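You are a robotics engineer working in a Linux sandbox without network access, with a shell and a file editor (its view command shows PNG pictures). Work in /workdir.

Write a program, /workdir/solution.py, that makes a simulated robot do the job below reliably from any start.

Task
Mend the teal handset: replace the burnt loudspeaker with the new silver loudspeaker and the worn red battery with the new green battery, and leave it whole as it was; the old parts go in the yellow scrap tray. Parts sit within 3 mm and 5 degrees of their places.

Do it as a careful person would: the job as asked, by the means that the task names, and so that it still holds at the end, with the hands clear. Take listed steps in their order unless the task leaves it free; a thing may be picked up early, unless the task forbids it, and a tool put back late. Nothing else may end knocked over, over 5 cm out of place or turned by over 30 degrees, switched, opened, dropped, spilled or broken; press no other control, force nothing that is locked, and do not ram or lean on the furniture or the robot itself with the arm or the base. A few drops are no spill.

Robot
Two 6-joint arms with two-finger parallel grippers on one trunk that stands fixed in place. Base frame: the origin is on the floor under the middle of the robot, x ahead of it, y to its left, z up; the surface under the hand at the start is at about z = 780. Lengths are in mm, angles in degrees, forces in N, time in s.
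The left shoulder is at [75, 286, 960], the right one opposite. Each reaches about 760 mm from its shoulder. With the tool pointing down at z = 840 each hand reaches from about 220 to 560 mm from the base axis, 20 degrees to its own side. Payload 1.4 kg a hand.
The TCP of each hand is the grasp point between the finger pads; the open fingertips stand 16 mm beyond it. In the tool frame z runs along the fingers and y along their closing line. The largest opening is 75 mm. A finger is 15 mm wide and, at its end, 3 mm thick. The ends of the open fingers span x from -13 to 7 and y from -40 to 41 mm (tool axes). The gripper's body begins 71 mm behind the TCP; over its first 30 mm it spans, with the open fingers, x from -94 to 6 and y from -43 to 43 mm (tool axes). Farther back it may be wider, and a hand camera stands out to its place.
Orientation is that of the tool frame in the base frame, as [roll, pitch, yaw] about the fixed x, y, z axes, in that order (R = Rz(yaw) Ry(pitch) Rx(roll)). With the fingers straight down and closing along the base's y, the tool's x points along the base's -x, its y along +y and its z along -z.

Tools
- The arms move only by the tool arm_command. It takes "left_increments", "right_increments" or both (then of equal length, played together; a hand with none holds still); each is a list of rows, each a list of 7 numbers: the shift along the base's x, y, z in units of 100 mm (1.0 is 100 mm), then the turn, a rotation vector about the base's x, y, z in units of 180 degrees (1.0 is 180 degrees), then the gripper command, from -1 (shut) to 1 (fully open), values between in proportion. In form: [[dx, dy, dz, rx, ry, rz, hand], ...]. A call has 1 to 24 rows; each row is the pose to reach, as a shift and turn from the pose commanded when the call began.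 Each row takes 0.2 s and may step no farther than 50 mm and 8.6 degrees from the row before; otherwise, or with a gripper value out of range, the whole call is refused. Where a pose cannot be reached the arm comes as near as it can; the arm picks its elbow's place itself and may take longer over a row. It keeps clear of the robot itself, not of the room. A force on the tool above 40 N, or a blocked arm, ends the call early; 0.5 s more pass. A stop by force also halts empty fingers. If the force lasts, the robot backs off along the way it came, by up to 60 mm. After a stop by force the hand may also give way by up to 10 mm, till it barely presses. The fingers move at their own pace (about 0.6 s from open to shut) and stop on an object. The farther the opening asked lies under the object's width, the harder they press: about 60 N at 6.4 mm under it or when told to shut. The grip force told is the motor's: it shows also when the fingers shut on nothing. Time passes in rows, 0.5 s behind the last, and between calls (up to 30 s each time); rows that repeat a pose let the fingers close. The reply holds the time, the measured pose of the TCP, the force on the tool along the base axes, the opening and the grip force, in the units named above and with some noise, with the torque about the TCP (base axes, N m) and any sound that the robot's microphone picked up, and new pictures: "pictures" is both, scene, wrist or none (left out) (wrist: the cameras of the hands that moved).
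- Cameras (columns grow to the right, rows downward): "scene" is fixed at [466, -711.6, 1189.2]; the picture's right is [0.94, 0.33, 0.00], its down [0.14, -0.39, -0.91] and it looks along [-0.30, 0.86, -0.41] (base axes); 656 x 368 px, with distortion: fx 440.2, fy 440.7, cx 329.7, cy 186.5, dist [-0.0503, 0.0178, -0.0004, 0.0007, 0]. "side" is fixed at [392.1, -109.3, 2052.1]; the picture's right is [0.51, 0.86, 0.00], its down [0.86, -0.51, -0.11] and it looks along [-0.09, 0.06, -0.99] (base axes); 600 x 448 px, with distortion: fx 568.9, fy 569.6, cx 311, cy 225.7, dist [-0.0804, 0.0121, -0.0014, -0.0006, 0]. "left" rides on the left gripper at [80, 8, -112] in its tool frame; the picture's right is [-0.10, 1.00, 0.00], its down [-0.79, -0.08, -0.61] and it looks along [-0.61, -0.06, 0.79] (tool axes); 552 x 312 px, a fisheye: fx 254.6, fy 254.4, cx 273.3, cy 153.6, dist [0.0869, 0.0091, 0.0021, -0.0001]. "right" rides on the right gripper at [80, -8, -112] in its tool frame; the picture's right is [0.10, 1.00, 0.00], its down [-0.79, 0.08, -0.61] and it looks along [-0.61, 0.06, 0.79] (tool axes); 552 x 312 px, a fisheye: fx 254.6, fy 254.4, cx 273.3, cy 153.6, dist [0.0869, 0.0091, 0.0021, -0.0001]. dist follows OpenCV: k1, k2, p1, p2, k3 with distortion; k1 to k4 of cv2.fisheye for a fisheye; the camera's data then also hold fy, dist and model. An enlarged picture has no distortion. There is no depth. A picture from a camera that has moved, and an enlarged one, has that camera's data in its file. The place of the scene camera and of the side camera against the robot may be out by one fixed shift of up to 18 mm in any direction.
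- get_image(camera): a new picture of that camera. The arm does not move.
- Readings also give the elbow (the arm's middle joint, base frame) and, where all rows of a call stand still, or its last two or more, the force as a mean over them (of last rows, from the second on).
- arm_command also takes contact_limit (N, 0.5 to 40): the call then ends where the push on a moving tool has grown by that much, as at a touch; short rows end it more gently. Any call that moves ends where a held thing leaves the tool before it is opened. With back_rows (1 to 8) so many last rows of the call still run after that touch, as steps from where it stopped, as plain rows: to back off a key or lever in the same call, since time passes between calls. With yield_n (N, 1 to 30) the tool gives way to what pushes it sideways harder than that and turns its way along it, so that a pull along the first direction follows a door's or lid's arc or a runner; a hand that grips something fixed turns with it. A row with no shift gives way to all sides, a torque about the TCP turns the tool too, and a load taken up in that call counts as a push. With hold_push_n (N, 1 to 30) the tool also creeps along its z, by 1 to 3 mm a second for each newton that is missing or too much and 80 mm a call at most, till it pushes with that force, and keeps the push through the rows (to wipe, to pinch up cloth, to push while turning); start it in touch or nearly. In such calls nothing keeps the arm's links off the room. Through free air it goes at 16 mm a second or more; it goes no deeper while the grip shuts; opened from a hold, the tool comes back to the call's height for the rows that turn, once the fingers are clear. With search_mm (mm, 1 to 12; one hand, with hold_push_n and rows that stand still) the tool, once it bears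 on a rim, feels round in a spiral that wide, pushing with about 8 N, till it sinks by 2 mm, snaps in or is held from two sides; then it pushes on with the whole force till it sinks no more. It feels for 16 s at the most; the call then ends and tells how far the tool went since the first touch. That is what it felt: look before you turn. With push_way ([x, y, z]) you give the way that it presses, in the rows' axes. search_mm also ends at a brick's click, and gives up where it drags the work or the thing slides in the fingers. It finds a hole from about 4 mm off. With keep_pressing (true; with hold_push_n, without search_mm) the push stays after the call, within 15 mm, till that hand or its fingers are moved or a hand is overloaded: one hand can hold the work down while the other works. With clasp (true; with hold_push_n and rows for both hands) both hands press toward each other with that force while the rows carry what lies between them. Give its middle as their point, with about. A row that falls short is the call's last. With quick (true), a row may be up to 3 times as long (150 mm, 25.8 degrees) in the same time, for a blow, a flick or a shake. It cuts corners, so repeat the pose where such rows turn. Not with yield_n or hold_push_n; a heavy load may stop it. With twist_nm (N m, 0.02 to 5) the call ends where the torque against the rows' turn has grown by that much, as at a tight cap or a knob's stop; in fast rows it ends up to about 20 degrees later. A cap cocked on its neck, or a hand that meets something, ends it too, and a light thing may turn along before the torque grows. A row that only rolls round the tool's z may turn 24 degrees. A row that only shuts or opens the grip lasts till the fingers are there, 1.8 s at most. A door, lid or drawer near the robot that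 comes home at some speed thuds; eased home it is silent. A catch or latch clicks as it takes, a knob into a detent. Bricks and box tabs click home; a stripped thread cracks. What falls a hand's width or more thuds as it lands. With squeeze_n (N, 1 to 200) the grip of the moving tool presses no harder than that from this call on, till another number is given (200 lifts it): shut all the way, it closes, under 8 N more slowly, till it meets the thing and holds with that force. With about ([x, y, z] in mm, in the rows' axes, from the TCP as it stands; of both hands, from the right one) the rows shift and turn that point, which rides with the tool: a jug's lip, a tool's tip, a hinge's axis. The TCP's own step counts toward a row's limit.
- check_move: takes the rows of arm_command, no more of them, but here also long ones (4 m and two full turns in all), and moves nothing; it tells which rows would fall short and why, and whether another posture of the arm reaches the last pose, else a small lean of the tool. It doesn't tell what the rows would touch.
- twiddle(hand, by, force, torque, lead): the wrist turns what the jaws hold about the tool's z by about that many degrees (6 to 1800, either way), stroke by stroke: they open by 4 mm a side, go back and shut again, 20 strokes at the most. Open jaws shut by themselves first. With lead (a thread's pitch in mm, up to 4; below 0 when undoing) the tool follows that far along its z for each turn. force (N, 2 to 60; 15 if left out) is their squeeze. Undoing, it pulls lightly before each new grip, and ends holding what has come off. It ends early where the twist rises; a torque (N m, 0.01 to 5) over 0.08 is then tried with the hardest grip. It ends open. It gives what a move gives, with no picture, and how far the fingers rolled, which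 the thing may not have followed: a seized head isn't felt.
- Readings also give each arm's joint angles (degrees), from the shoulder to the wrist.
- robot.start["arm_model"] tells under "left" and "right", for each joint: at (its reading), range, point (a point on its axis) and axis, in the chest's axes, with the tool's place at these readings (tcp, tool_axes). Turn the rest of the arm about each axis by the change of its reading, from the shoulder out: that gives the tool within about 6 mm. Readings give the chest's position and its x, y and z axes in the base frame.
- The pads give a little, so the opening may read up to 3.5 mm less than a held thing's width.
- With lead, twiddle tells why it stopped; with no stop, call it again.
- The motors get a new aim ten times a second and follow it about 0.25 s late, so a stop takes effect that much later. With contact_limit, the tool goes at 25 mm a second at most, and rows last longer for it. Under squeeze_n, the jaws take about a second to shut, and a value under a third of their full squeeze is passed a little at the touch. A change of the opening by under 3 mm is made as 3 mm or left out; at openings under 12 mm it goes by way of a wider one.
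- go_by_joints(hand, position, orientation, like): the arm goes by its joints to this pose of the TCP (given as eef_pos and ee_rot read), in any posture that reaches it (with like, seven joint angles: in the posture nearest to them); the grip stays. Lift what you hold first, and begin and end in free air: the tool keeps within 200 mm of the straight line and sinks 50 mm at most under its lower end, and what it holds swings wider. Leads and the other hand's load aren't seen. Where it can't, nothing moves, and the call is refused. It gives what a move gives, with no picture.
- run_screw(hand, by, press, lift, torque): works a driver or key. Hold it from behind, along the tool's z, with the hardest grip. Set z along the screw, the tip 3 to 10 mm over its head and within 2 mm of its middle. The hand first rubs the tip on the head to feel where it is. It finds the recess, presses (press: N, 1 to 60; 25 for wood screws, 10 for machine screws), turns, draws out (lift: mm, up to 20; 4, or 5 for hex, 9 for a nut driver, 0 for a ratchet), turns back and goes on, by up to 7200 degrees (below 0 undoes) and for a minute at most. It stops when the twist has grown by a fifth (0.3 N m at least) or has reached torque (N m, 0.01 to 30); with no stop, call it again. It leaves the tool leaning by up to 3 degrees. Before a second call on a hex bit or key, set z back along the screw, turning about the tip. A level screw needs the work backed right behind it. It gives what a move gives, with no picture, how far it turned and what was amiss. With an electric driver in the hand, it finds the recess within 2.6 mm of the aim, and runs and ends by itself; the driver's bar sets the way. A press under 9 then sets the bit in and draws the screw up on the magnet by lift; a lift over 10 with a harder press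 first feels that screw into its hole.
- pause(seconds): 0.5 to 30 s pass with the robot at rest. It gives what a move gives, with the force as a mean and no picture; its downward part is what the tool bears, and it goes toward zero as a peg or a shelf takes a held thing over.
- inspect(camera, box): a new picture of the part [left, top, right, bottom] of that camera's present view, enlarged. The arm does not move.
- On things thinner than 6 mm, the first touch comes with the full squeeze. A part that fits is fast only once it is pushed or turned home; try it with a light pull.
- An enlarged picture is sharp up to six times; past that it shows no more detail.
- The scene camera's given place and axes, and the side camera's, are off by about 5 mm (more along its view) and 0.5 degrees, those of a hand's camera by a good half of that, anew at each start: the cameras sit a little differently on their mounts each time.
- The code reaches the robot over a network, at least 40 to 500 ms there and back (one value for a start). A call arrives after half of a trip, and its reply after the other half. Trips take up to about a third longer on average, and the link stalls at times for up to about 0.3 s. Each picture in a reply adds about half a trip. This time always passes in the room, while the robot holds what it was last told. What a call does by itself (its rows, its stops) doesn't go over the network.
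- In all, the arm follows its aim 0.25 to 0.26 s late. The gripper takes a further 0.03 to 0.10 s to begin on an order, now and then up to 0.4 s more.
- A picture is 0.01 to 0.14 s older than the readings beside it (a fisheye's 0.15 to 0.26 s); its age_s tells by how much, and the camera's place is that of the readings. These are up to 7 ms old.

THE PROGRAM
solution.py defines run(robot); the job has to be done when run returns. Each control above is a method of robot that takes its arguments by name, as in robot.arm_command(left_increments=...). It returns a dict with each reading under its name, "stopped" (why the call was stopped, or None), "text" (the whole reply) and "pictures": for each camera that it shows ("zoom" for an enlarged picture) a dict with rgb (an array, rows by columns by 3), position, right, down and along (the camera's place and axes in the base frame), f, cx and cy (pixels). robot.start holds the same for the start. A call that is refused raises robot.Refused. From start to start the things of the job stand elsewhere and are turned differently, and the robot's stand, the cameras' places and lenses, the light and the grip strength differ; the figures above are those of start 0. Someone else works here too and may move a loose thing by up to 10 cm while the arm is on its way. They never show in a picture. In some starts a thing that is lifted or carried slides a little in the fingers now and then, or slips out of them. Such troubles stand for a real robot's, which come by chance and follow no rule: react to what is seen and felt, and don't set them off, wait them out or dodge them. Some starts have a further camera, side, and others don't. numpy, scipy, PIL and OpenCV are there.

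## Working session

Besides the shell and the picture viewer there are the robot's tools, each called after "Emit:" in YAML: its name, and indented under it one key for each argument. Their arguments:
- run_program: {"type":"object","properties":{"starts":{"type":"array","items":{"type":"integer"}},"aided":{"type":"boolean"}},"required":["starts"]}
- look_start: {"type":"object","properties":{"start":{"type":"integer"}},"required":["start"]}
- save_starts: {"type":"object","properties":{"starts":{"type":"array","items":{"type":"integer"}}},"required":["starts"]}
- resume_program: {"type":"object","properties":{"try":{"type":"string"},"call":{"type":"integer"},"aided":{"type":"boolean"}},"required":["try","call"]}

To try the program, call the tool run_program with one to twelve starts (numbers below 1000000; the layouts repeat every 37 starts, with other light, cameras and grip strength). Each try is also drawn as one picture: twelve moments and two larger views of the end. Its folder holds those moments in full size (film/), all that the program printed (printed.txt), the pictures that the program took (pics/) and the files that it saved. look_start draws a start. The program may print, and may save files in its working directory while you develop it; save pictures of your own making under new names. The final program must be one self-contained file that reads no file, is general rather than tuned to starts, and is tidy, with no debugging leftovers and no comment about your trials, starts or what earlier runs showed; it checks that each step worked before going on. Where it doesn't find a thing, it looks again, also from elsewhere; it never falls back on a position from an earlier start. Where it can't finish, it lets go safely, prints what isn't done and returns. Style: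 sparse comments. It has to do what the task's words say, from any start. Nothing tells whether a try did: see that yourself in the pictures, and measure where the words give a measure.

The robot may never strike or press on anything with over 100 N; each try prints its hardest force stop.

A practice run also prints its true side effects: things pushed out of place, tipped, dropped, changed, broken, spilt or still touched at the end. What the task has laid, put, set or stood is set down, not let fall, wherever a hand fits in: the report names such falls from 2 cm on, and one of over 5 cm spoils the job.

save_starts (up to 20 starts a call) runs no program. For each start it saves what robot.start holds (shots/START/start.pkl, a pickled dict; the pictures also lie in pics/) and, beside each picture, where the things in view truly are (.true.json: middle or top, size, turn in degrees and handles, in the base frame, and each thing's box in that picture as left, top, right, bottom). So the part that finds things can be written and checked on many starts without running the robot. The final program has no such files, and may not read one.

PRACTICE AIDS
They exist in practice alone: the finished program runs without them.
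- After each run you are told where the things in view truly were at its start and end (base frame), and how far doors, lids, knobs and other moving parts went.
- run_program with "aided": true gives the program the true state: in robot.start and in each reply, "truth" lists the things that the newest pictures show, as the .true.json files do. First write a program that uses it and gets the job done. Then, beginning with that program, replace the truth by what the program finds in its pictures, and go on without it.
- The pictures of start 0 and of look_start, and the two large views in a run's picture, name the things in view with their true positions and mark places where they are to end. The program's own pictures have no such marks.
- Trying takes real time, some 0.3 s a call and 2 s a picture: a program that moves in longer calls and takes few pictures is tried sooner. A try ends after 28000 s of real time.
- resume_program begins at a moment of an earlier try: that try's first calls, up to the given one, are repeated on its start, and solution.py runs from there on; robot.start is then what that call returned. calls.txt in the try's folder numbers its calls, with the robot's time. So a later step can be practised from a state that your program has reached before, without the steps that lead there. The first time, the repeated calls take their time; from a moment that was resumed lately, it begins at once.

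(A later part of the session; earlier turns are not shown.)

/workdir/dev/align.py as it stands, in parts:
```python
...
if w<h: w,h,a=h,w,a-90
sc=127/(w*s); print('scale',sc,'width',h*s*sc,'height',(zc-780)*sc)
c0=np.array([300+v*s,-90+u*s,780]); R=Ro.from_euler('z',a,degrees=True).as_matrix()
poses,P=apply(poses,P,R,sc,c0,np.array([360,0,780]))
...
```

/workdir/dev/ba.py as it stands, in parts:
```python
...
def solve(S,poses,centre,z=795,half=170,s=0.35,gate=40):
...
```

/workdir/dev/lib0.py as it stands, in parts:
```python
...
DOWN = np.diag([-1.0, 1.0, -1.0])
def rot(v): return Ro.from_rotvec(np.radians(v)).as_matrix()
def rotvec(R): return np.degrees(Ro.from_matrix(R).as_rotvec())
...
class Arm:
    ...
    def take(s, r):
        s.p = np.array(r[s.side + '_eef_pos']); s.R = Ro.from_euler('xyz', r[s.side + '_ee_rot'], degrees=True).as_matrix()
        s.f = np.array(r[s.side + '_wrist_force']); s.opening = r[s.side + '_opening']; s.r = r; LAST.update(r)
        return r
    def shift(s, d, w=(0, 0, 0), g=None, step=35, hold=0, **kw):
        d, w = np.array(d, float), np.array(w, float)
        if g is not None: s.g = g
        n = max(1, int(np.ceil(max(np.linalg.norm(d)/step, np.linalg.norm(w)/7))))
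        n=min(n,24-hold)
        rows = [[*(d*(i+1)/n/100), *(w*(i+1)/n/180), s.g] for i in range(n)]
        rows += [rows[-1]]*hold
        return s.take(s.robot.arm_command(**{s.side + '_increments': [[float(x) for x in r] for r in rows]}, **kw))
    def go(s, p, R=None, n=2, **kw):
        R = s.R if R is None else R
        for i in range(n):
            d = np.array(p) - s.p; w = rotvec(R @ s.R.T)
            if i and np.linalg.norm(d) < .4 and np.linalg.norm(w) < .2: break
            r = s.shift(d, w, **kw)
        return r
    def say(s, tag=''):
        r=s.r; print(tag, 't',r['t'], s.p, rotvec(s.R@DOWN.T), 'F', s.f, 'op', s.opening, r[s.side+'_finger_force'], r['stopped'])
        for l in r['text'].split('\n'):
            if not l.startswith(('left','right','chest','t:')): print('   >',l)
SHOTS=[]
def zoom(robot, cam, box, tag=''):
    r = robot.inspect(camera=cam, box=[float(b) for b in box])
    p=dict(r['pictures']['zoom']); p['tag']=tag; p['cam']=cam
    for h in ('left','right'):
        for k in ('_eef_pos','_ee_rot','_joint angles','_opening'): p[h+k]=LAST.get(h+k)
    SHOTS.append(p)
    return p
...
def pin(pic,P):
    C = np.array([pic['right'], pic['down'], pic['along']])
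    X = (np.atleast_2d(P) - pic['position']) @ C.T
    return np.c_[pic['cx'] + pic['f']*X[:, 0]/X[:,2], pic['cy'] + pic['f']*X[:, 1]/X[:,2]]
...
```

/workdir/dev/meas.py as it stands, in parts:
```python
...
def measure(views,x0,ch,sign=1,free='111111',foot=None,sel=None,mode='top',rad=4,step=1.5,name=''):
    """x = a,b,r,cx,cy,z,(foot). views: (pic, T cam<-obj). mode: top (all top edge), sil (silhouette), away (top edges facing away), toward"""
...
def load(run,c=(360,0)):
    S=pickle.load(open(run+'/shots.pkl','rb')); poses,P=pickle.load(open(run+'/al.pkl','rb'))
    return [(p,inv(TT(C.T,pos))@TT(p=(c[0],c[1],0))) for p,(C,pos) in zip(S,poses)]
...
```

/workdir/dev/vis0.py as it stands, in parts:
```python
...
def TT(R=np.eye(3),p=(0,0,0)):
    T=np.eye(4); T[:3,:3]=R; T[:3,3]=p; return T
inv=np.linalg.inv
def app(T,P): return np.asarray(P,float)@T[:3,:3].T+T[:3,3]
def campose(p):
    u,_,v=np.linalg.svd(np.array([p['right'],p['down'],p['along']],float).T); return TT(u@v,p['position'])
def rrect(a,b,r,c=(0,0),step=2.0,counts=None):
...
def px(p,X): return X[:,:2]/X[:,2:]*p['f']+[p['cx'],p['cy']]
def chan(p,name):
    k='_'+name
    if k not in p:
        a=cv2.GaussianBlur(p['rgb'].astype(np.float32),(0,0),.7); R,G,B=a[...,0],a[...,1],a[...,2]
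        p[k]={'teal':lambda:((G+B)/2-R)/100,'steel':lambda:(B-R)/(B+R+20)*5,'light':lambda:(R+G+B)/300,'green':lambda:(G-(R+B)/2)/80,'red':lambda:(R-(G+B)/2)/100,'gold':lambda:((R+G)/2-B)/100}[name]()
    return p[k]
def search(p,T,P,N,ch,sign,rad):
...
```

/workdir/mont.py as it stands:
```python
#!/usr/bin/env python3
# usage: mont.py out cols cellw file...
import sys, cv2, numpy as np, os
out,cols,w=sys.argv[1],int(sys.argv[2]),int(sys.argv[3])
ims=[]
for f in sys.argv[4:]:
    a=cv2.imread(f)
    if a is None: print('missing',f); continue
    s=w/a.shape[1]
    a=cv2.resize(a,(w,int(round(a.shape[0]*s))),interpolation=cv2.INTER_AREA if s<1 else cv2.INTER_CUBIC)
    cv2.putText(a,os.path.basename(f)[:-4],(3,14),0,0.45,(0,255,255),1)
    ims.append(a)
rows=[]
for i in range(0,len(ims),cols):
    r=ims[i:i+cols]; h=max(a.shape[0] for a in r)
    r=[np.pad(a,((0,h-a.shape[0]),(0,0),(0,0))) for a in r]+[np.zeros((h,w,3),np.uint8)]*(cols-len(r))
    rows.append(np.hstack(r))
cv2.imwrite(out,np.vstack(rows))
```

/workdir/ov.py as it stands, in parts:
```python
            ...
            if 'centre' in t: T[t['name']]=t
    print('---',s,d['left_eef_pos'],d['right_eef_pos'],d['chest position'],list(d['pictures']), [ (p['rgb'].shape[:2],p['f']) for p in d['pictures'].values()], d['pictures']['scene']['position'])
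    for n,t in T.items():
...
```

View /workdir/pics/m1.png

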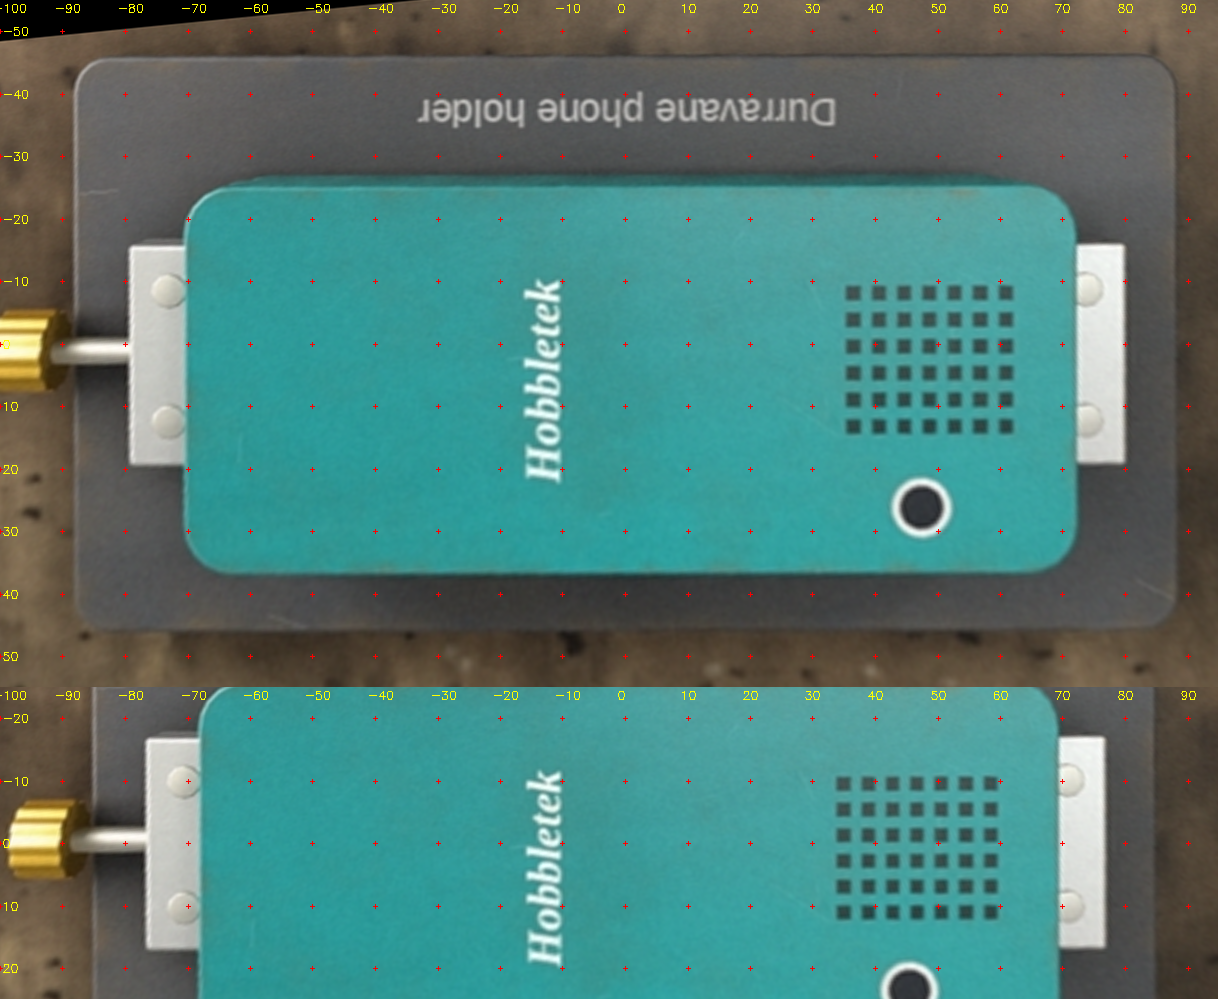

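```bash
cd /workdir; sed -i 's/sc=127\/(w\*s)/sc=126.05\/(w*s)/' dev/align.py; python3 dev/align.py runs/005_start0 | sed -n 3,4p | cut -c1-900; cat > dev/t3.py <<'E'
import sys; sys.path.insert(0,'/workdir/dev')
from meas import *
V=load('runs/005_start0')
measure(V,[55,127,7,0,0,813],'teal',mode='away',name='cover')
measure(V,[54,126,7,0,0,792],'teal',mode='toward',name='foot',sel=lambda P,N:abs(P[:,0])>19)
measure(V,[90,175,6,0,0,792],'steel',mode='away',name='plate')
measure(V,[90,175,6,0,0,780],'steel',mode='toward',name='platefoot')
measure(V,[90,175,6,0,0,792],'light',mode='away',name='plate',sign=-1)
measure(V,[90,175,6,0,0,792],'light',mode='toward',name='plate',sign=1)
jaw=lambda P,N:abs(P[:,1])>65
measure(V,[33,152,.3,0,0,799],'light',mode='away',name='jaw',free='110111',rad=4,sel=jaw,step=1)
measure(V,[33,152,.3,0,0,792],'light',mode='toward',name='jaw',free='110111',rad=4,sel=jaw,step=1)
measure(V,[100,130,10,-5,190,800],'gold',mode='away',name='tray',rad=8)
measure(V,[44,70,1,115,0,782],'green',mode='away',name='board',free='110111')
E
python3 dev/t3.py
```

```text
scale 1.1221434885241823 width 54.74385638530822 height 33.06648448853623
[(778.25, 8), (778.5, 16), (778.75, 18), (779.0, 38), (779.25, 64), (779.5, 186), (779.75, 544), (780.0, 573), (780.25, 168), (780.5, 97), (780.75, 107), (781.0, 96), (781.25, 45), (781.5, 30), (781.75, 14), (782.0, 8), (782.25, 5), (782.5, 7), (784.0, 11), (784.25, 25), (784.5, 8), (791.5, 4), (791.75, 30), (792.0, 113), (792.25, 7), (798.25, 4), (812.75, 18), (813.0, 118), (813.25, 3)]
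cover teal away [ 54.96 126.27   7.    -0.01  -0.03 812.52   0.  ] n 2052 med 0.14
foot teal toward [ 53.75 125.94   7.24  -0.01   0.01 792.84   0.  ] n 814 med 0.12
plate steel away [ 92.09 176.26   6.55   0.03   0.04 791.24   0.  ] n 3261 med 0.21
platefoot steel toward [ 91.35 178.1    8.5   -0.18  -0.33 783.83   0.  ] n 866 med 0.52
plate light away [ 95.44 175.65   7.38   1.24   0.76 790.9    0.  ] n 498 med 0.32
plate light toward [ 90.82 175.62   5.93  -0.16  -0.24 790.63   0.  ] n 859 med 0.13
jaw light away [ 33.46 152.63   0.3    0.09  -0.01 798.72   0.  ] n 836 med 0.12
jaw light toward [   33.2  -2635.53     0.3      0.06 -1394.08   797.74     0.  ] n 160 med 0.1
tray gold away [100.29 131.84   9.58  -5.37 190.16 799.23   0.  ] n 1231 med 0.08
board green away [ 42.85  69.92   1.   115.4    0.33 781.05   0.  ] n 710 med 0.1
```

```bash
cd /workdir; cat >> dev/vis0.py <<'E'
def edge(outline,z,ch,sign=1,foot=None,weight=1.,where=None,under=None):
    """foot: height of the edge seen where the wall faces the camera; 'no' leaves those out"""
    P,N=outline
    if where is not None: k=where(P[:,0],P[:,1]); P,N=P[k],N[k]
    return dict(P=P,N=N,z=z,ch=ch,sign=sign,foot=z if foot is None else foot,weight=weight,under=under)
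def prism(a,b,r,z0,z1,c=(0,0)):
    P=rrect(a,b,r,c,3)[0]; return np.r_[np.c_[P,0*P[:,0]+z0],np.c_[P,0*P[:,0]+z1]]
def hull_mask(p,clouds,grow=3):
    m=np.zeros(p['rgb'].shape[:2],np.uint8)
    for X in clouds:
        X=X[X[:,2]>5]
        if len(X)>2:
            h=cv2.convexHull(px(p,X).clip(-2e4,2e4).astype(np.int32)); cv2.fillConvexPoly(m,h,1); cv2.polylines(m,[h],True,1,2*grow)
    return m
def fingers(opening):
    out=[]
    for s in (1,-1):
        y=opening/2
        out.append(np.array([[x,s*(y+t),z] for x,z,w in ((8,17,4),(-8,17,4),(8,-8,8),(-42,-8,8)) for t in (-1.5,w)]))
        out.append(np.array([[x,s*(y+t),z] for x,z,w in ((8,-8,8),(-42,-8,8),(8,-45,30),(-95,-45,30)) for t in (-1.5,w)]))
    out.append(np.array([[x,y,z] for x in (8,-95) for y in (-60,60) for z in (-45,-70)]))
    return out
def fit(p,model,T,radii=(12,6,3,2),block=(),stiff=(2.,.05),log=None):
    T0=T.copy()
    for rad in radii:
        eye=inv(T)[:3,3]; rows=[]
        for e in model:
            face=((eye[:2]-e['P'])*e['N']).sum(1)>0
            k=~face if e['foot']=='no' else np.ones(len(face),bool)
            P=np.c_[e['P'],np.where(face,e['z'] if e['foot']=='no' else e['foot'],e['z'])][k]; N=np.c_[e['N'],0*face][k]
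            if not len(P): continue
            m=hull_mask(p,list(block)+([app(T,c) for c in e['under']] if e['under'] else []))
            u=px(p,app(T,P)); h,w=m.shape
            seen=(u>3).all(1)&(u<[w-4,h-4]).all(1)&(app(T,P)[:,2]>10); seen[seen]=m[u[seen,1].astype(int),u[seen,0].astype(int)]==0
            if not seen.any(): continue
            q,n,ok=search(p,T,P[seen],N[seen],e['ch'],e['sign'],rad)
            rows.append((P[seen],q,n,ok*e['weight']))
        P,q,n,w0=[np.concatenate(a) for a in zip(*rows)]
        for it in range(8):
            X=app(T,P); r=((px(p,X)-q)*n).sum(1)
            J=np.c_[n/X[:,2:],-(n*X[:,:2]).sum(1)/X[:,2]**2]*p['f']; c0=X.mean(0)
            J=np.c_[np.cross(X-c0,J),J]; w=w0/(1+(r/max(.8,rad/(1.5+.5*it)))**2)**2
            L=np.r_[[(57.3*stiff[0])**2]*3,[stiff[1]**2]*3]; d0=np.r_[Ro.from_matrix(T[:3,:3]@T0[:3,:3].T).as_rotvec(),c0-app(T0,P).mean(0)]
            dx=-np.linalg.solve(J.T@(J*w[:,None])+np.diag(L),J.T@(w*r)+L*d0)
            Q=Ro.from_rotvec(dx[:3]).as_matrix(); T=TT(Q,c0-Q@c0+dx[3:])@T
    good=(w0>0)&(abs(r)<1.2)
    if log is not None: log.update(q=q,u=px(p,app(T,P)),good=good,r=r)
    return T,good.mean(),good.sum()
SHUT=[prism(55,126.4,7,792,813)]
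def holder(under): return [edge(rrect(33.4,152.6,.3,step=1),798.7,'light',foot='no',where=lambda x,y:abs(y)>65,under=under),
     edge(rrect(33.4,152.6,.3,step=1),798.7,'light',foot=797.8,where=lambda x,y:(abs(y)>65)&(abs(x)>5),under=under,weight=.3),
     edge(rrect(92,176.2,6.5,step=3),791.2,'steel',foot='no',weight=.3,under=under,where=lambda x,y:(y>0)|(abs(x)>9)),
     edge(rrect(90.8,175.6,6,step=3),790.6,'light',weight=.1,under=under,where=lambda x,y:(y>0)|(abs(x)>9))][:3]
CLOSED=holder(SHUT)+[edge(rrect(55,126.3,7),812.5,'teal',foot='no'),edge(rrect(54,126,7),812.5,'teal',foot=792.8,where=lambda x,y:abs(x)>19,weight=.5)]
def toolpose(p,side): return TT(Ro.from_euler('xyz',p[side+'_ee_rot'],degrees=True).as_matrix(),p[side+'_eef_pos'])
def err_of(p,H,E=np.eye(4),model=None,log=None,radii=(30,20,12,6,3,2)):
    side=p['cam']; O=TT(np.eye(3),[H[0],H[1],0]); C=campose(p); tool=toolpose(p,side)
    blk=[app(inv(C)@tool,f) for f in fingers(p[side+'_opening'])]
    T,frac,n=fit(p,model or CLOSED,inv(E@C)@O,radii,blk,stiff=(.5,.05),log=log)
    E=O@inv(T)@inv(C)
    return E,frac,n
E
python3 - <<'E'
s=open('/workdir/dev/vis0.py').read()
s=s.replace("edge(rrect(54,126,7),812.5,'teal',foot=792.8,where=lambda x,y:abs(x)>19,weight=.5)","edge(rrect(53.8,126,7),'no','teal',foot=792.8,where=lambda x,y:abs(x)>19,weight=.5)")
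s=s.replace("edge(rrect(33.4,152.6,.3,step=1),798.7,'light',foot=797.8,","edge(rrect(33.4,152.6,.3,step=1),'no','light',foot=797.8,")
s=s.replace("""            k=~face if e['foot']=='no' else np.ones(len(face),bool)
            P=np.c_[e['P'],np.where(face,e['z'] if e['foot']=='no' else e['foot'],e['z'])][k]; N=np.c_[e['N'],0*face][k]""","""            z=np.where(face,*[np.nan if v=='no' else v for v in (e['foot'],e['z'])]); k=~np.isnan(z)
            P=np.c_[e['P'],z][k]; N=np.c_[e['N'],0*face][k]""")
open('/workdir/dev/vis0.py','w').write(s)
E
cat > dev/t2.py <<'E'
import sys,pickle; sys.path.insert(0,'dev')
from vis0 import *
np.set_printoptions(precision=2, suppress=True, linewidth=170)
S=pickle.load(open('runs/005_start0/shots.pkl','rb')); poses,P=pickle.load(open('runs/005_start0/al.pkl','rb'))
for p,(C,pos) in zip(S,poses):
    tcp=np.array(p['right_eef_pos']); E1,fr,n=err_of(p,(360,0))
    E=TT(C.T,pos)@np.linalg.inv(campose(p)); D=E1@inv(E); c=np.array([360,0,810.])
    print(np.degrees(Ro.from_matrix(D[:3,:3]).as_rotvec()),app(D,c)-c,round(fr,2),n)
E
python3 dev/t2.py
```

```text
[-0.07  0.14 -0.12] [ 0.05  0.09 -0.02] 1.0 360
[ 0.07  0.16 -0.07] [ 0.03 -0.04  0.08] 1.0 423
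[ 0.   -0.1  -0.07] [-0.06 -0.02 -0.  ] 0.99 223
[-0.19  0.07 -0.22] [ 0.03  0.18 -0.03] 1.0 317
[-0.22  0.07 -0.17] [-0.05 -0.    0.03] 1.0 266
[-0.37  0.33 -0.27] [0.02 0.19 0.24] 1.0 334
[ 0.01  0.14 -0.1 ] [ 0.04 -0.03 -0.06] 1.0 362
[-0.12  0.16 -0.11] [ 0.03  0.18 -0.17] 1.0 276
[-0.2   0.15 -0.1 ] [ 0.03  0.17 -0.12] 1.0 256
[-0.13  0.06 -0.13] [0.   0.03 0.09] 1.0 268
[ 0.07  0.03 -0.16] [-0.04  0.02 -0.09] 0.8 234
[-0.05  0.15 -0.11] [ 0.03 -0.04 -0.07] 0.98 326
[ 1.32  2.5  -0.86] [5.27 0.64 8.99] 0.73 252
[-0.02  0.12 -0.06] [0.01 0.05 0.06] 1.0 323
```

```bash
cd /workdir; cat >> dev/lib0.py <<'E'
def holdR(az,lean,s):
    a,l=np.radians([az,lean]); z=np.array([np.sin(l)*np.cos(a),np.sin(l)*np.sin(a),-np.cos(l)])
    x=s*np.array([-np.sin(a),np.cos(a),0]); return np.c_[x,np.cross(z,x),z]
def szoom(robot,P,w=110,cam='scene'):
    u,v=pin({"position": np.array([466.0, -711.6, 1189.2]), "right": [0.9429, 0.333, 0.0], "down": [0.1366, -0.3867, -0.912], "along": [-0.3037, 0.86, -0.4101], "f": 440.2, "cx": 329.7, "cy": 186.5},P)[0]
    return zoom(robot,cam,[u-w/2,v-w*.28,u+w/2,v+w*.28],'s')
def tgo(A,p,R,**kw):
    T=inv(A.E)@TT(R,p); return A.go(T[:3,3],T[:3,:3],**kw)
def look(robot,A,H=(360,0),model=None,box=(120,0,430,215),**kw):
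    p=zoom(robot,A.side,box,'v'); A.E,fr,n=err_of(p,H,getattr(A,'E',np.eye(4)),model,**kw); p['E']=A.E
    print('look',A.side,'rot',rotvec(A.E[:3,:3]),'err',app(A.E,A.p)-A.p,'true',app(A.E,A.p),rotvec(A.E[:3,:3]@A.R@DOWN.T),round(fr,2),n)
    return p
def dump():
    pickle.dump([{k:v for k,v in p.items() if k[0]!='_'} for p in SHOTS],open('shots.pkl','wb'))
E
cat > dev/e4.py <<'E'
def run(robot):
    L,A=Arm(robot,'left'),Arm(robot,'right')
    A.go([300,-250,950],DOWN,n=1)
    R=rot([0,0,-90])@DOWN
    L.go([360,0,880],R,n=1); L.say()
    look(robot,L); tgo(L,[360,0,850],R,n=1); look(robot,L)
    p0=L.p.copy(); c=np.zeros(3); R0=L.R.copy()
    for d in [(0,0,0),(1,0,0),(1,0,0),(1,0,0),(1,0,0),(-1,0,0),(-1,0,0),(-1,0,0),(-1,0,0),(0,1,0),(0,1,0),(0,1,0),(0,-1,0),(0,-1,0),(0,-1,0),(0,0,-1),(0,0,-1),(0,0,-1),(0,0,1),(0,0,1),(0,0,1),(0,0,0)]:
        L.shift(d); c+=d; print(c,L.p-p0,rotvec(L.R@R0.T),L.f)
    look(robot,L)
    for k in range(3):
        rows=[[a*.01*sx,a*.01*sy,a*.01*sz,0,0,0,1] for a,(sx,sy,sz) in zip((3,3,2,2,1,1,0),[(1,1,1),(-1,-1,-1)]*4)]
        L.take(robot.arm_command(left_increments=rows)); print('dither',L.p-p0,rotvec(L.R@R0.T),L.f)
    look(robot,L)
    dump()
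E
cat dev/vis0.py dev/lib0.py dev/e4.py > solution.py
```

```text
(no output)
```

Emit:
run_program:
  starts: [0]
  aided: true

```text
start 0: the program ran to its end; ended at 31 s after 32 calls; force stops 0; side effects: none; picture: runs/009_start0/film.png
truly, at the start (base frame, mm): silver loudspeaker middle [360.0, -188.0, 797.0], turned -60.0 degrees; green battery middle [389.0, -238.0, 797.0], turned -60.0 degrees; teal handset middle [360.0, 0.0, 797.0], turned -90.0 degrees; inner frame middle [360.0, 0.0, 805.0], turned -90.0 degrees; teal cover middle [360.0, 0.0, 809.0], turned -90.0 degrees; yellow scrap tray top [355.0, 190.0, 784.0], turned -90.0 degrees; steel phone holder middle [360.0, 0.0, 789.0], turned -90.0 degrees; spares block middle [373.0, -222.0, 787.0], turned -60.0 degrees; yellow scrap tray middle [355.0, 190.0, 790.0], turned -90.0 degrees; speaker board middle [475.0, 0.0, 781.0], turned -90.0 degrees; soldering iron middle [515.0, 126.0, 811.0], turned 0.0 degrees; iron rest middle [515.0, 135.0, 800.0], turned -90.0 degrees; brass wool middle [625.0, 100.0, 794.0]; brass wool pot middle [625.0, 100.0, 795.0], turned -90.0 degrees; yellow cloth middle [661.0, -234.0, 783.0], its own corners [[580.0, -162.0, 787.0], [590.0, -309.0, 783.0], [737.0, -304.0, 784.0], [724.0, -161.0, 783.0]], 100% lying open; spare battery middle [672.0, -75.0, 782.0], turned 94.0 degrees
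truly, at the end (base frame, mm): silver loudspeaker middle [360.0, -188.0, 797.0], turned -60.0 degrees; green battery middle [389.0, -238.0, 797.0], turned -60.0 degrees; teal handset middle [360.0, 0.0, 797.0], turned -90.0 degrees; inner frame middle [360.0, 0.0, 805.0], turned -90.0 degrees; teal cover middle [360.0, 0.0, 809.0], turned -90.0 degrees; yellow scrap tray top [355.0, 190.0, 784.0], turned -90.0 degrees; steel phone holder middle [360.0, 0.0, 789.0], turned -90.0 degrees; speaker board middle [475.0, 0.0, 781.0], turned -90.0 degrees; spares block middle [373.0, -222.0, 787.0], turned -60.0 degrees; yellow scrap tray middle [355.0, 190.0, 790.0], turned -90.0 degrees; soldering iron middle [515.0, 126.0, 811.0], turned 0.0 degrees; iron rest middle [515.0, 135.0, 800.0], turned -90.0 degrees; brass wool middle [625.0, 100.0, 794.0]; brass wool pot middle [625.0, 100.0, 795.0], turned -90.0 degrees; new speaker middle [675.0, -15.0, 782.0], turned -90.0 degrees; spare battery middle [672.0, -75.0, 782.0], turned 94.0 degrees
 t 4.7 [360.6   1.3 880.3] [  0.16   0.   -89.9 ] F [-2.7  4.5 -0.3] op 75.0 0.0 None
look left rot [-11.14  -0.68  -1.54] err [-3.2  13.24  1.88] true [357.4   14.54 882.18] [ -8.09  -9.31 -91.12] 0.46 146
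look left rot [-2.22 -1.71 -0.48] err [ -2.99 -13.27  -7.26] true [359.81 -20.27 838.54] [  7.57   5.99 -88.89] 0.99 365
[0. 0. 0.] [ 0.5 -0.3  0.4] [ 0.   -0.1   0.08] [-2.9  2.3 -0.6]
[1. 0. 0.] [ 1.6 -1.4  0.3] [-0.1  -0.1   0.18] [ 2.7 -4.2 -0.5]
[2. 0. 0.] [ 2.5 -1.5  0.3] [-0.1  -0.1   0.28] [-0.9  2.  -0.3]
[3. 0. 0.] [ 2.5 -1.5  0.3] [-0.1  -0.1   0.28] [-2.1  2.5 -1.6]
[4. 0. 0.] [ 3.7 -1.7  0.7] [-0.1  -0.1   0.38] [ 2.2 -4.1  0. ]
[3. 0. 0.] [ 1.8 -0.3 -0.9] [0.2  0.1  0.22] [ 2.8 -2.5 -0.4]
[2. 0. 0.] [ 1.7 -0.2 -0.9] [0.3  0.2  0.24] [ 1.3 -2.8 -0.7]
[1. 0. 0.] [-0.1 -0.2 -1.5] [0.2  0.1  0.12] [ 2.1 -4.3 -0.2]
[0. 0. 0.] [-0.1 -0.6 -0.6] [0.2  0.1  0.12] [ 2.4 -3.  -0.5]
[0. 1. 0.] [-0.6  1.2 -1.7] [0.3  0.2  0.24] [ 2.8 -2.9  0.2]
[0. 2. 0.] [-1.4  1.7 -1.5] [0.3  0.2  0.24] [ 2.2 -3.  -0.9]
[0. 3. 0.] [-1.   2.9 -1.2] [0.3  0.2  0.34] [ 2.3 -2.  -0.4]
[0. 2. 0.] [-0.2  1.1  0.3] [-0.   0.   0.3] [-1.5  2.5  0.3]
[0. 1. 0.] [ 0.2 -0.1 -0.5] [-0.   0.   0.2] [-2.4  2.1 -1. ]
[0. 0. 0.] [-0.2 -0.5 -0.2] [ 0.   -0.1   0.18] [-1.9  3.5  0.3]
[ 0.  0. -1.] [ 0.  -1.  -0.7] [-0.1  -0.1   0.18] [ 0.  -0.6  0.7]
[ 0.  0. -2.] [ 0.2 -0.6 -2. ] [0.1 0.  0.2] [-2.6  2.2  0. ]
[ 0.  0. -3.] [ 0.3 -0.4 -2.1] [0.1 0.  0.2] [-0.3  0.4 -0.1]
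[ 0.  0. -2.] [-0.4 -0.6 -1.9] [0.2  0.1  0.22] [-4.   5.6  0.6]
[ 0.  0. -1.] [-0.3 -1.1 -1.2] [0.1 0.  0.2] [-3.9  4.1 -0.2]
[0. 0. 0.] [ 0.8 -1.4  0.5] [ 0.   -0.1   0.18] [-2.1  2.5 -1.3]
[0. 0. 0.] [ 0.8 -1.5  0.5] [-0.1  -0.1   0.18] [-1.7  1.6 -0.3]
look left rot [-1.95 -1.63 -0.43] err [ -2.97 -13.67  -7.9 ] true [360.63 -22.17 838.4 ] [  7.7    6.12 -88.65] 1.0 361
dither [-0.1 -0.9 -0.6] [0.1 0.  0.2] [ 3.5 -5.  -1.1]
dither [ 0.2 -1.5  0.3] [ 0.   -0.1   0.28] [-0.6  2.4  0.3]
dither [-0.1  0.1 -1.3] [0.2 0.  0.3] [-3.3  4.  -0.5]
look left rot [-1.9  -1.61 -0.52] err [ -3.69 -14.25  -8.01] true [359.01 -21.15 836.49] [  7.87   6.49 -88.61] 1.0 360
```

```bash
cd /workdir; cat >> dev/vis0.py <<'E'
def coarse(p,H,E):
    m=(chan(p,'teal')>.3).astype(np.uint8); m=cv2.morphologyEx(m,cv2.MORPH_CLOSE,np.ones((9,9)))
    c=max(cv2.findContours(m,cv2.RETR_EXTERNAL,cv2.CHAIN_APPROX_NONE)[0],key=cv2.contourArea); u=cv2.convexHull(c)[:,0].astype(float)
    C=E@campose(p); d=np.c_[(u-[p['cx'],p['cy']])/p['f'],np.ones(len(u))]@C[:3,:3].T
    P=C[:3,3]+d*((812-C[2,3])/d[:,2])[:,None]
    (x,y),(w,h),a=cv2.minAreaRect(P[:,:2].astype(np.float32)); k=np.sqrt(55.5*127.5/(w*h))
    c=C[:3,3]+(np.array([x,y,812])-C[:3,3])*k
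    return TT(p=np.array([H[0],H[1],812])-c)@E
E
cat > dev/e4.py <<'E'
def first(robot,A):
    p=zoom(robot,A.side,(120,0,430,215),'v'); A.E=coarse(p,(360,0),np.eye(4)); A.E,fr,n=err_of(p,(360,0),A.E); print('first',fr,n)
def run(robot):
    L,A=Arm(robot,'left'),Arm(robot,'right')
    L.go([260,300,990],n=1)
    A.go([360,-20,890],rot([0,0,90])@DOWN,n=1); first(robot,A); look(robot,A)
    A.go([300,-250,950],DOWN,n=1)
    R=rot([0,0,-90])@DOWN
    L.go([360,20,890],R,n=1); L.say(); first(robot,L)
    tgo(L,[360,0,850],R,n=1); look(robot,L)
    Rh=holdR(10,50,-1); tip=np.array([325,0,792.])
    tgo(A,tip-16*Rh[:,2]+[-20,-80,70],Rh,n=1,g=-1); A.say('pre')
    tgo(A,tip-16*Rh[:,2]+[-15,0,25],Rh,n=1); A.say('pre2')
    look(robot,A,radii=(20,12,6,3,2))
    szoom(robot,[330,0,860],260)
    tgo(A,tip-16*Rh[:,2]+[0,0,10],Rh,n=1); A.say('pre3')
    look(robot,A)
    tgo(L,[360,0,822],R,n=1,step=8); L.say('down'); look(robot,L)
    szoom(robot,[330,0,860],260)
    dump()
E
cat dev/vis0.py dev/lib0.py dev/e4.py > solution.py
```

```text
(no output)
```

Emit:
run_program:
  starts: [0]
  aided: true

```text
start 0: the program ran to its end; ended at 19 s after 18 calls; force stops 0; side effects: none; picture: runs/010_start0/film.png
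truly, at the start (base frame, mm): silver loudspeaker middle [360.0, -188.0, 797.0], turned -60.0 degrees; green battery middle [389.0, -238.0, 797.0], turned -60.0 degrees; teal handset middle [360.0, 0.0, 797.0], turned -90.0 degrees; inner frame middle [360.0, 0.0, 805.0], turned -90.0 degrees; teal cover middle [360.0, 0.0, 809.0], turned -90.0 degrees; yellow scrap tray top [355.0, 190.0, 784.0], turned -90.0 degrees; steel phone holder middle [360.0, 0.0, 789.0], turned -90.0 degrees; spares block middle [373.0, -222.0, 787.0], turned -60.0 degrees; yellow scrap tray middle [355.0, 190.0, 790.0], turned -90.0 degrees; speaker board middle [475.0, 0.0, 781.0], turned -90.0 degrees; soldering iron middle [515.0, 126.0, 811.0], turned 0.0 degrees; iron rest middle [515.0, 135.0, 800.0], turned -90.0 degrees; brass wool middle [625.0, 100.0, 794.0]; brass wool pot middle [625.0, 100.0, 795.0], turned -90.0 degrees; yellow cloth middle [661.0, -234.0, 783.0], its own corners [[580.0, -162.0, 787.0], [590.0, -309.0, 783.0], [737.0, -304.0, 784.0], [724.0, -161.0, 783.0]], 100% lying open; spare battery middle [672.0, -75.0, 782.0], turned 94.0 degrees
truly, at the end (base frame, mm): silver loudspeaker middle [360.0, -188.0, 797.0], turned -60.0 degrees; green battery middle [389.0, -238.0, 797.0], turned -60.0 degrees; teal handset middle [360.0, 0.0, 797.0], turned -90.0 degrees; inner frame middle [360.0, 0.0, 805.0], turned -90.0 degrees; teal cover middle [360.0, 0.0, 809.0], turned -90.0 degrees; yellow scrap tray top [355.0, 190.0, 784.0], turned -90.0 degrees; steel phone holder middle [360.0, 0.0, 789.0], turned -90.0 degrees; speaker board middle [475.0, 0.0, 781.0], turned -90.0 degrees; spares block middle [373.0, -222.0, 787.0], turned -60.0 degrees; yellow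 scrap tray middle [355.0, 190.0, 790.0], turned -90.0 degrees; iron rest middle [515.0, 135.0, 800.0], turned -90.0 degrees; soldering iron middle [515.0, 126.0, 811.0], turned 0.0 degrees; brass wool middle [625.0, 100.0, 794.0]; brass wool pot middle [625.0, 100.0, 795.0], turned -90.0 degrees; new speaker middle [675.0, -15.0, 782.0], turned -90.0 degrees; spare battery middle [672.0, -75.0, 782.0], turned 94.0 degrees
truly, parts that move: station heat knob turns from -120 (shut) to 120 (open) degrees: -120 at the start, -120 to -120 on the way, -120 at the end
first 1.0 340
look right rot [ 1.01 -1.32  0.17] err [-0.03  3.93 -2.56] true [360.97 -16.27 888.14] [-0.39 -1.67 89.87] 1.0 340
 t 12.1 [361.2  20.4 891.3] [ -0.39   0.08 -90.  ] F [-3.   2.8 -0.7] op 75.0 0.0 None
first 1.0 336
look left rot [-2.33 -1.92 -0.4 ] err [ -2.86 -12.94  -3.95] true [359.24   2.36 850.05] [  0.06  -0.11 -90.06] 0.98 333
pre t 15.4 [ 296.7 -199.9  929.6] [-10.84 -12.3   28.13] F [0.9 0.2 0. ] op 0.0 43.0 None
pre2 t 16.2 [ 296.7 -199.9  929.6] [-10.85 -12.29  28.03] F [0.4 0.1 0.4] op 0.0 43.3 None
look right rot [-0.67 -2.24 -0.58] err [-4.14 10.85  5.37] true [ 292.56 -189.05  934.97] [-12.12 -14.26  27.34] 0.84 146
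pre3 t 17.4 [ 296.7 -199.9  929.6] [-10.85 -12.29  28.03] F [ 0.1 -0.4  0.6] op 0.0 42.6 None
look right rot [-0.82 -2.2  -0.7 ] err [-4.52 11.14  6.22] true [ 292.18 -188.76  935.82] [-12.27 -14.17  27.24] 0.84 145
down t 19.0 [362.7  14.2 825. ] [  0.31   3.3  -89.64] F [-0.1  0.5  2.2] op 75.0 0.0 None
look left rot [-1.82 -1.67 -0.47] err [ -3.   -12.76  -4.64] true [359.7    1.44 820.36] [  0.19   0.55 -90.13] 1.0 241
```

```bash
cd /workdir; python3 - <<'E'
s=open('dev/lib0.py').read()
s=s.replace("if not l.startswith(('left','right','chest','t:')): print","if not l.startswith(('left_','right_','chest','t:')) and 'joints allow' not in l: print")
open('dev/lib0.py','w').write(s)
E
cat runs/010_start0/calls.txt | tr '\n' ';'; cat > dev/e5.py <<'E'
def chk(robot,A,p,R,n=12):
    d=np.array(p)-A.p; w=rotvec(R@A.R.T)
    rows=[[*(d*(i+1)/n/100), *(w*(i+1)/n/180), A.g] for i in range(n)]
    r=robot.check_move(**{A.side+'_increments':[[float(x) for x in r] for r in rows]}); print(r['text'], list(r))
def run(robot):
    L,A=Arm(robot,'left'),Arm(robot,'right')
    print(robot.start['text'])
    Rh=holdR(10,50,-1); tip=np.array([325,0,792.])
    chk(robot,A,tip-16*Rh[:,2]+[-20,-80,70],Rh)
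    chk(robot,A,tip-16*Rh[:,2],Rh)
    Rh=holdR(30,50,-1)
    chk(robot,A,tip-16*Rh[:,2],Rh)
    Rh=holdR(30,50,1)
    chk(robot,A,tip-16*Rh[:,2],Rh)
    r=robot.get_image(camera='side'); r=robot.get_image(camera='scene')
E
cat dev/vis0.py dev/lib0.py dev/e5.py > solution.py
```

```text
1 2.0 s arm_command;2 5.2 s arm_command;3 5.4 s inspect;4 5.6 s inspect;5 8.9 s arm_command;6 12.1 s arm_command;7 12.2 s inspect;8 13.3 s arm_command;9 13.4 s inspect;10 15.4 s arm_command;11 16.2 s arm_command;12 16.3 s inspect;13 16.5 s inspect;14 17.4 s arm_command;15 17.5 s inspect;16 19.0 s arm_command;17 19.1 s inspect;18 19.3 s inspect;
```

Emit:
resume_program:
  try: "010_start0"
  call: 16

```text
start 0: the program ran to its end; ended at 20 s after 6 calls; force stops 0; side effects: none; picture: runs/011_start0/film.png
truly, at the start (base frame, mm): silver loudspeaker middle [360.0, -188.0, 797.0], turned -60.0 degrees; green battery middle [389.0, -238.0, 797.0], turned -60.0 degrees; teal handset middle [360.0, 0.0, 797.0], turned -90.0 degrees; inner frame middle [360.0, 0.0, 805.0], turned -90.0 degrees; teal cover middle [360.0, 0.0, 809.0], turned -90.0 degrees; yellow scrap tray top [355.0, 190.0, 784.0], turned -90.0 degrees; steel phone holder middle [360.0, 0.0, 789.0], turned -90.0 degrees; spares block middle [373.0, -222.0, 787.0], turned -60.0 degrees; yellow scrap tray middle [355.0, 190.0, 790.0], turned -90.0 degrees; speaker board middle [475.0, 0.0, 781.0], turned -90.0 degrees; soldering iron middle [515.0, 126.0, 811.0], turned 0.0 degrees; iron rest middle [515.0, 135.0, 800.0], turned -90.0 degrees; brass wool middle [625.0, 100.0, 794.0]; brass wool pot middle [625.0, 100.0, 795.0], turned -90.0 degrees; yellow cloth middle [661.0, -234.0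, 783.0], its own corners [[580.0, -162.0, 787.0], [590.0, -309.0, 783.0], [737.0, -304.0, 784.0], [724.0, -161.0, 783.0]], 100% lying open; spare battery middle [672.0, -75.0, 782.0], turned 94.0 degrees
truly, at the end (base frame, mm): silver loudspeaker middle [360.0, -188.0, 797.0], turned -60.0 degrees; green battery middle [389.0, -238.0, 797.0], turned -60.0 degrees; teal handset middle [360.0, 0.0, 797.0], turned -90.0 degrees; inner frame middle [360.0, 0.0, 805.0], turned -90.0 degrees; teal cover middle [360.0, 0.0, 809.0], turned -90.0 degrees; yellow scrap tray top [355.0, 190.0, 784.0], turned -90.0 degrees; steel phone holder middle [360.0, 0.0, 789.0], turned -90.0 degrees; speaker board middle [475.0, 0.0, 781.0], turned -90.0 degrees; spares block middle [373.0, -222.0, 787.0], turned -60.0 degrees; yellow scrap tray middle [355.0, 190.0, 790.0], turned -90.0 degrees; iron rest middle [515.0, 135.0, 800.0], turned -90.0 degrees; soldering iron middle [515.0, 126.0, 811.0], turned 0.0 degrees; brass wool middle [625.0, 100.0, 794.0]; brass wool pot middle [625.0, 100.0, 795.0], turned -90.0 degrees; new speaker middle [675.0, -15.0, 782.0], turned -90.0 degrees; spare battery middle [672.0, -75.0, 782.0], turned 94.0 degrees
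truly, parts that move: station heat knob turns from -120 (shut) to 120 (open) degrees: -120 at the start, -120 to -120 on the way, -120 at the end
t: 19.0
left_eef_pos: [362.5, 14.2, 824.6]
left_ee_rot: [-178.1, -2.3, 90.3]
left_wrist_force: [-0.5, 0.4, 1.6]
left_wrist_torque: [-0.02, 0.03, 0.0]
left_opening: 75.0
left_finger_force: 0.0
left_joint angles: [47.5, 48.6, 0.0, 71.5, 62.8, 90.1, -42.2]
left_elbow: [206.9, 138.8, 1133.8]
right_eef_pos: [296.7, -200.1, 929.5]
right_ee_rot: [-166.5, 9.1, -150.7]
right_wrist_force: [1.1, -0.3, 1.2]
right_wrist_torque: [-0.01, 0.01, 0.0]
right_opening: 0.0
right_finger_force: 43.5
right_joint angles: [31.5, -0.9, 0.0, 117.2, 55.1, 103.8, 2.1]
right_elbow: [73.9, -291.9, 1224.2]
left joints allow a turn about the tool's z of: [70.0, -160.0]
chest position: [0.2, 0.0, 960.0]
chest axes: [[1.0, 0.0, 0.0], [0.0, 1.0, 0.0], [0.0, 0.0, 1.0]]
right hand would fall short: row 1, 2, 3, 4, 5, 6, 7, 8, 9, 10, 11, 12 (row 1: the arm would meet the other arm; short by 5.0 mm and 3.0 degrees; another posture of the arm reaches the last pose) ['stopped', 'text', 'right hand would fall short', 'pictures']
right hand would fall short: row 1, 2, 3, 4, 5, 6, 7, 8, 9, 10, 11, 12 (row 1: the arm would meet the other arm; short by 13.0 mm and 4.0 degrees; another posture of the arm reaches the last pose) ['stopped', 'text', 'right hand would fall short', 'pictures']
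right hand would fall short: row 1, 2, 3, 4, 5, 6, 7, 8, 9, 10, 11, 12 (row 1: the arm would meet the other arm; short by 12.0 mm and 5.0 degrees; another posture of the arm reaches the last pose) ['stopped', 'text', 'right hand would fall short', 'pictures']
every row is in reach ['stopped', 'text', 'every row is in reach', 'pictures']
```

```bash
cd /workdir; ls runs/011_start0/pics runs/010_start0/pics | tr '\n' ' '; python3 mont.py pics/m1.png 2 700 runs/011_start0/pics/*_side.png runs/011_start0/pics/*_scene.png
```

```text
runs/010_start0/pics: 000_left.json 000_left.png 000_right.json 000_right.png 000_scene.json 000_scene.png 000_side.json 000_side.png 004_zoom.json 004_zoom.png 005_zoom.json 005_zoom.png 009_zoom.json 009_zoom.png 011_zoom.json 011_zoom.png 014_zoom.json 014_zoom.png 015_zoom.json 015_zoom.png 018_zoom.json 018_zoom.png 020_zoom.json 020_zoom.png 021_zoom.json 021_zoom.png  runs/011_start0/pics: 025_side.json 025_side.png 026_scene.json 026_scene.png 
```

View /workdir/pics/m1.png

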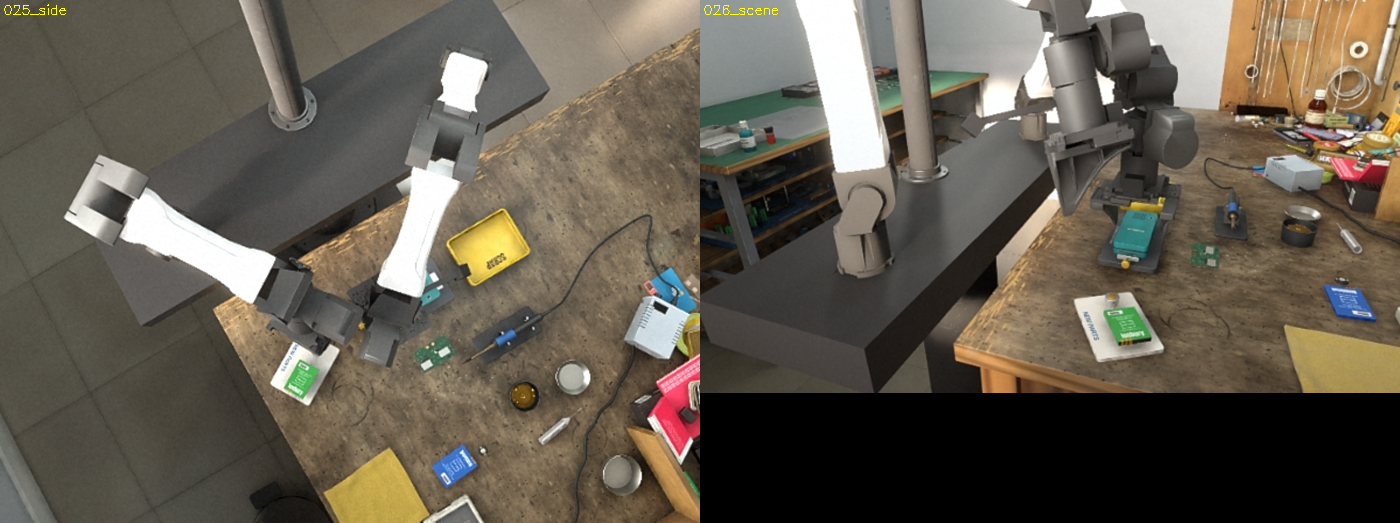

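```bash
cd /workdir; cat > dev/e5.py <<'E'
def chk(robot,A,poses,n=6):
    rows=[]; p0,R0=A.p,A.R
    for p,R in poses:
        for i in range(n):
            f=(i+1)/n; q=p0+(p-p0)*f; Q=rot(rotvec(R@R0.T)*f)@R0
            rows.append([*((q-A.p)/100),*(rotvec(Q@A.R.T)/180),A.g])
        p0,R0=p,R
    r=robot.check_move(**{A.side+'_increments':[[float(x) for x in r] for r in rows]}); return r['text']
def run(robot):
    L,A=Arm(robot,'left'),Arm(robot,'right')
    tip=np.array([325,0,792.])
    for s in (1,-1):
      for lean in (30,40,50):
        for az in (0,20,40,60):
            Rh=holdR(az,lean,s); t=tip-16*Rh[:,2]
            print(s,lean,az,chk(robot,A,[(np.array([310,-240,900]),A.R),(np.array([320,-200,870]),Rh),(t+[-10,-10,30],Rh),(t,Rh)]))
E
cat dev/vis0.py dev/lib0.py dev/e5.py > solution.py
```

```text
(no output)
```

Emit:
resume_program:
  try: "010_start0"
  call: 16

```text
start 0: the program ran to its end; ended at 22 s after 24 calls; force stops 0; side effects: none; picture: runs/012_start0/film.png
truly, at the start (base frame, mm): silver loudspeaker middle [360.0, -188.0, 797.0], turned -60.0 degrees; green battery middle [389.0, -238.0, 797.0], turned -60.0 degrees; teal handset middle [360.0, 0.0, 797.0], turned -90.0 degrees; inner frame middle [360.0, 0.0, 805.0], turned -90.0 degrees; teal cover middle [360.0, 0.0, 809.0], turned -90.0 degrees; yellow scrap tray top [355.0, 190.0, 784.0], turned -90.0 degrees; steel phone holder middle [360.0, 0.0, 789.0], turned -90.0 degrees; spares block middle [373.0, -222.0, 787.0], turned -60.0 degrees; yellow scrap tray middle [355.0, 190.0, 790.0], turned -90.0 degrees; speaker board middle [475.0, 0.0, 781.0], turned -90.0 degrees; soldering iron middle [515.0, 126.0, 811.0], turned 0.0 degrees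; iron rest middle [515.0, 135.0, 800.0], turned -90.0 degrees; brass wool middle [625.0, 100.0, 794.0]; brass wool pot middle [625.0, 100.0, 795.0], turned -90.0 degrees; yellow cloth middle [661.0, -234.0, 783.0], its own corners [[580.0, -162.0, 787.0], [590.0, -309.0, 783.0], [737.0, -304.0, 784.0], [724.0, -161.0, 783.0]], 100% lying open; spare battery middle [672.0, -75.0, 782.0], turned 94.0 degrees
truly, at the end (base frame, mm): silver loudspeaker middle [360.0, -188.0, 797.0], turned -60.0 degrees; green battery middle [389.0, -238.0, 797.0], turned -60.0 degrees; teal handset middle [360.0, 0.0, 797.0], turned -90.0 degrees; inner frame middle [360.0, 0.0, 805.0], turned -90.0 degrees; teal cover middle [360.0, 0.0, 809.0], turned -90.0 degrees; yellow scrap tray top [355.0, 190.0, 784.0], turned -90.0 degrees; steel phone holder middle [360.0, 0.0, 789.0], turned -90.0 degrees; speaker board middle [475.0, 0.0, 781.0], turned -90.0 degrees; spares block middle [373.0, -222.0, 787.0], turned -60.0 degrees; yellow scrap tray middle [355.0, 190.0, 790.0], turned -90.0 degrees; iron rest middle [515.0, 135.0, 800.0], turned -90.0 degrees; soldering iron middle [515.0, 126.0, 811.0], turned 0.0 degrees; brass wool middle [625.0, 100.0, 794.0]; brass wool pot middle [625.0, 100.0, 795.0], turned -90.0 degrees; new speaker middle [675.0, -15.0, 782.0], turned -90.0 degrees; spare battery middle [672.0, -75.0, 782.0], turned 94.0 degrees
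1 30 0 right hand would fall short: row 14, 15, 16, 17, 18, 19, 20, 21, 22, 23, 24 (row 14: joint 6 at its end (1 is at the shoulder); short by 12.0 mm and 0.0 degrees; no clear posture reaches the last pose from here)
1 30 20 every row is in reach
1 30 40 right hand would fall short: row 18, 19, 20, 21, 22, 23, 24 (row 18: the arm would meet the other arm; short by 23.0 mm and 0.0 degrees; no clear posture reaches the last pose from here; it does with the tool turned by [14.0, -2.0, 5.0] degrees about the base axes)
1 30 60 right hand would fall short: row 17, 18, 19, 20, 21, 22, 23, 24 (row 17: the arm would meet the other arm; short by 16.0 mm and 0.0 degrees; no clear posture reaches the last pose from here; it does with the tool turned by [13.0, -8.0, 0.0] degrees about the base axes)
1 40 0 right hand would fall short: row 14, 15, 16, 17, 18, 19, 20, 21, 22, 23, 24 (row 14: joint 6 at its end (1 is at the shoulder); short by 16.0 mm and 0.0 degrees; no clear posture reaches the last pose from here)
1 40 20 every row is in reach
1 40 40 every row is in reach
1 40 60 right hand would fall short: row 19, 20, 21, 22, 23, 24 (row 19: the arm would meet the other arm; short by 5.0 mm and 0.0 degrees; no clear posture reaches the last pose from here; it does with the tool turned by [13.0, 2.0, 7.0] degrees about the base axes)
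1 50 0 right hand would fall short: row 14, 15, 16, 17, 18, 19, 20, 21, 22, 23, 24 (row 14: joint 6 at its end (1 is at the shoulder); short by 13.0 mm and 0.0 degrees; no clear posture reaches the last pose from here)
1 50 20 every row is in reach
1 50 40 every row is in reach
1 50 60 every row is in reach
-1 30 0 every row is in reach
-1 30 20 every row is in reach
-1 30 40 every row is in reach
-1 30 60 right hand would fall short: row 12, 13 (row 12: joint 6 at its end (1 is at the shoulder); short by 4.0 mm and 11.0 degrees; another posture of the arm reaches the last pose)
-1 40 0 every row is in reach
-1 40 20 every row is in reach
-1 40 40 every row is in reach
-1 40 60 right hand would fall short: row 12, 13 (row 12: joint 6 at its end (1 is at the shoulder); short by 4.0 mm and 11.0 degrees; another posture of the arm reaches the last pose)
-1 50 0 every row is in reach
-1 50 20 every row is in reach
-1 50 40 every row is in reach
-1 50 60 right hand would fall short: row 12, 13 (row 12: joint 6 at its end (1 is at the shoulder); short by 3.0 mm and 11.0 degrees; another posture of the arm reaches the last pose)
```

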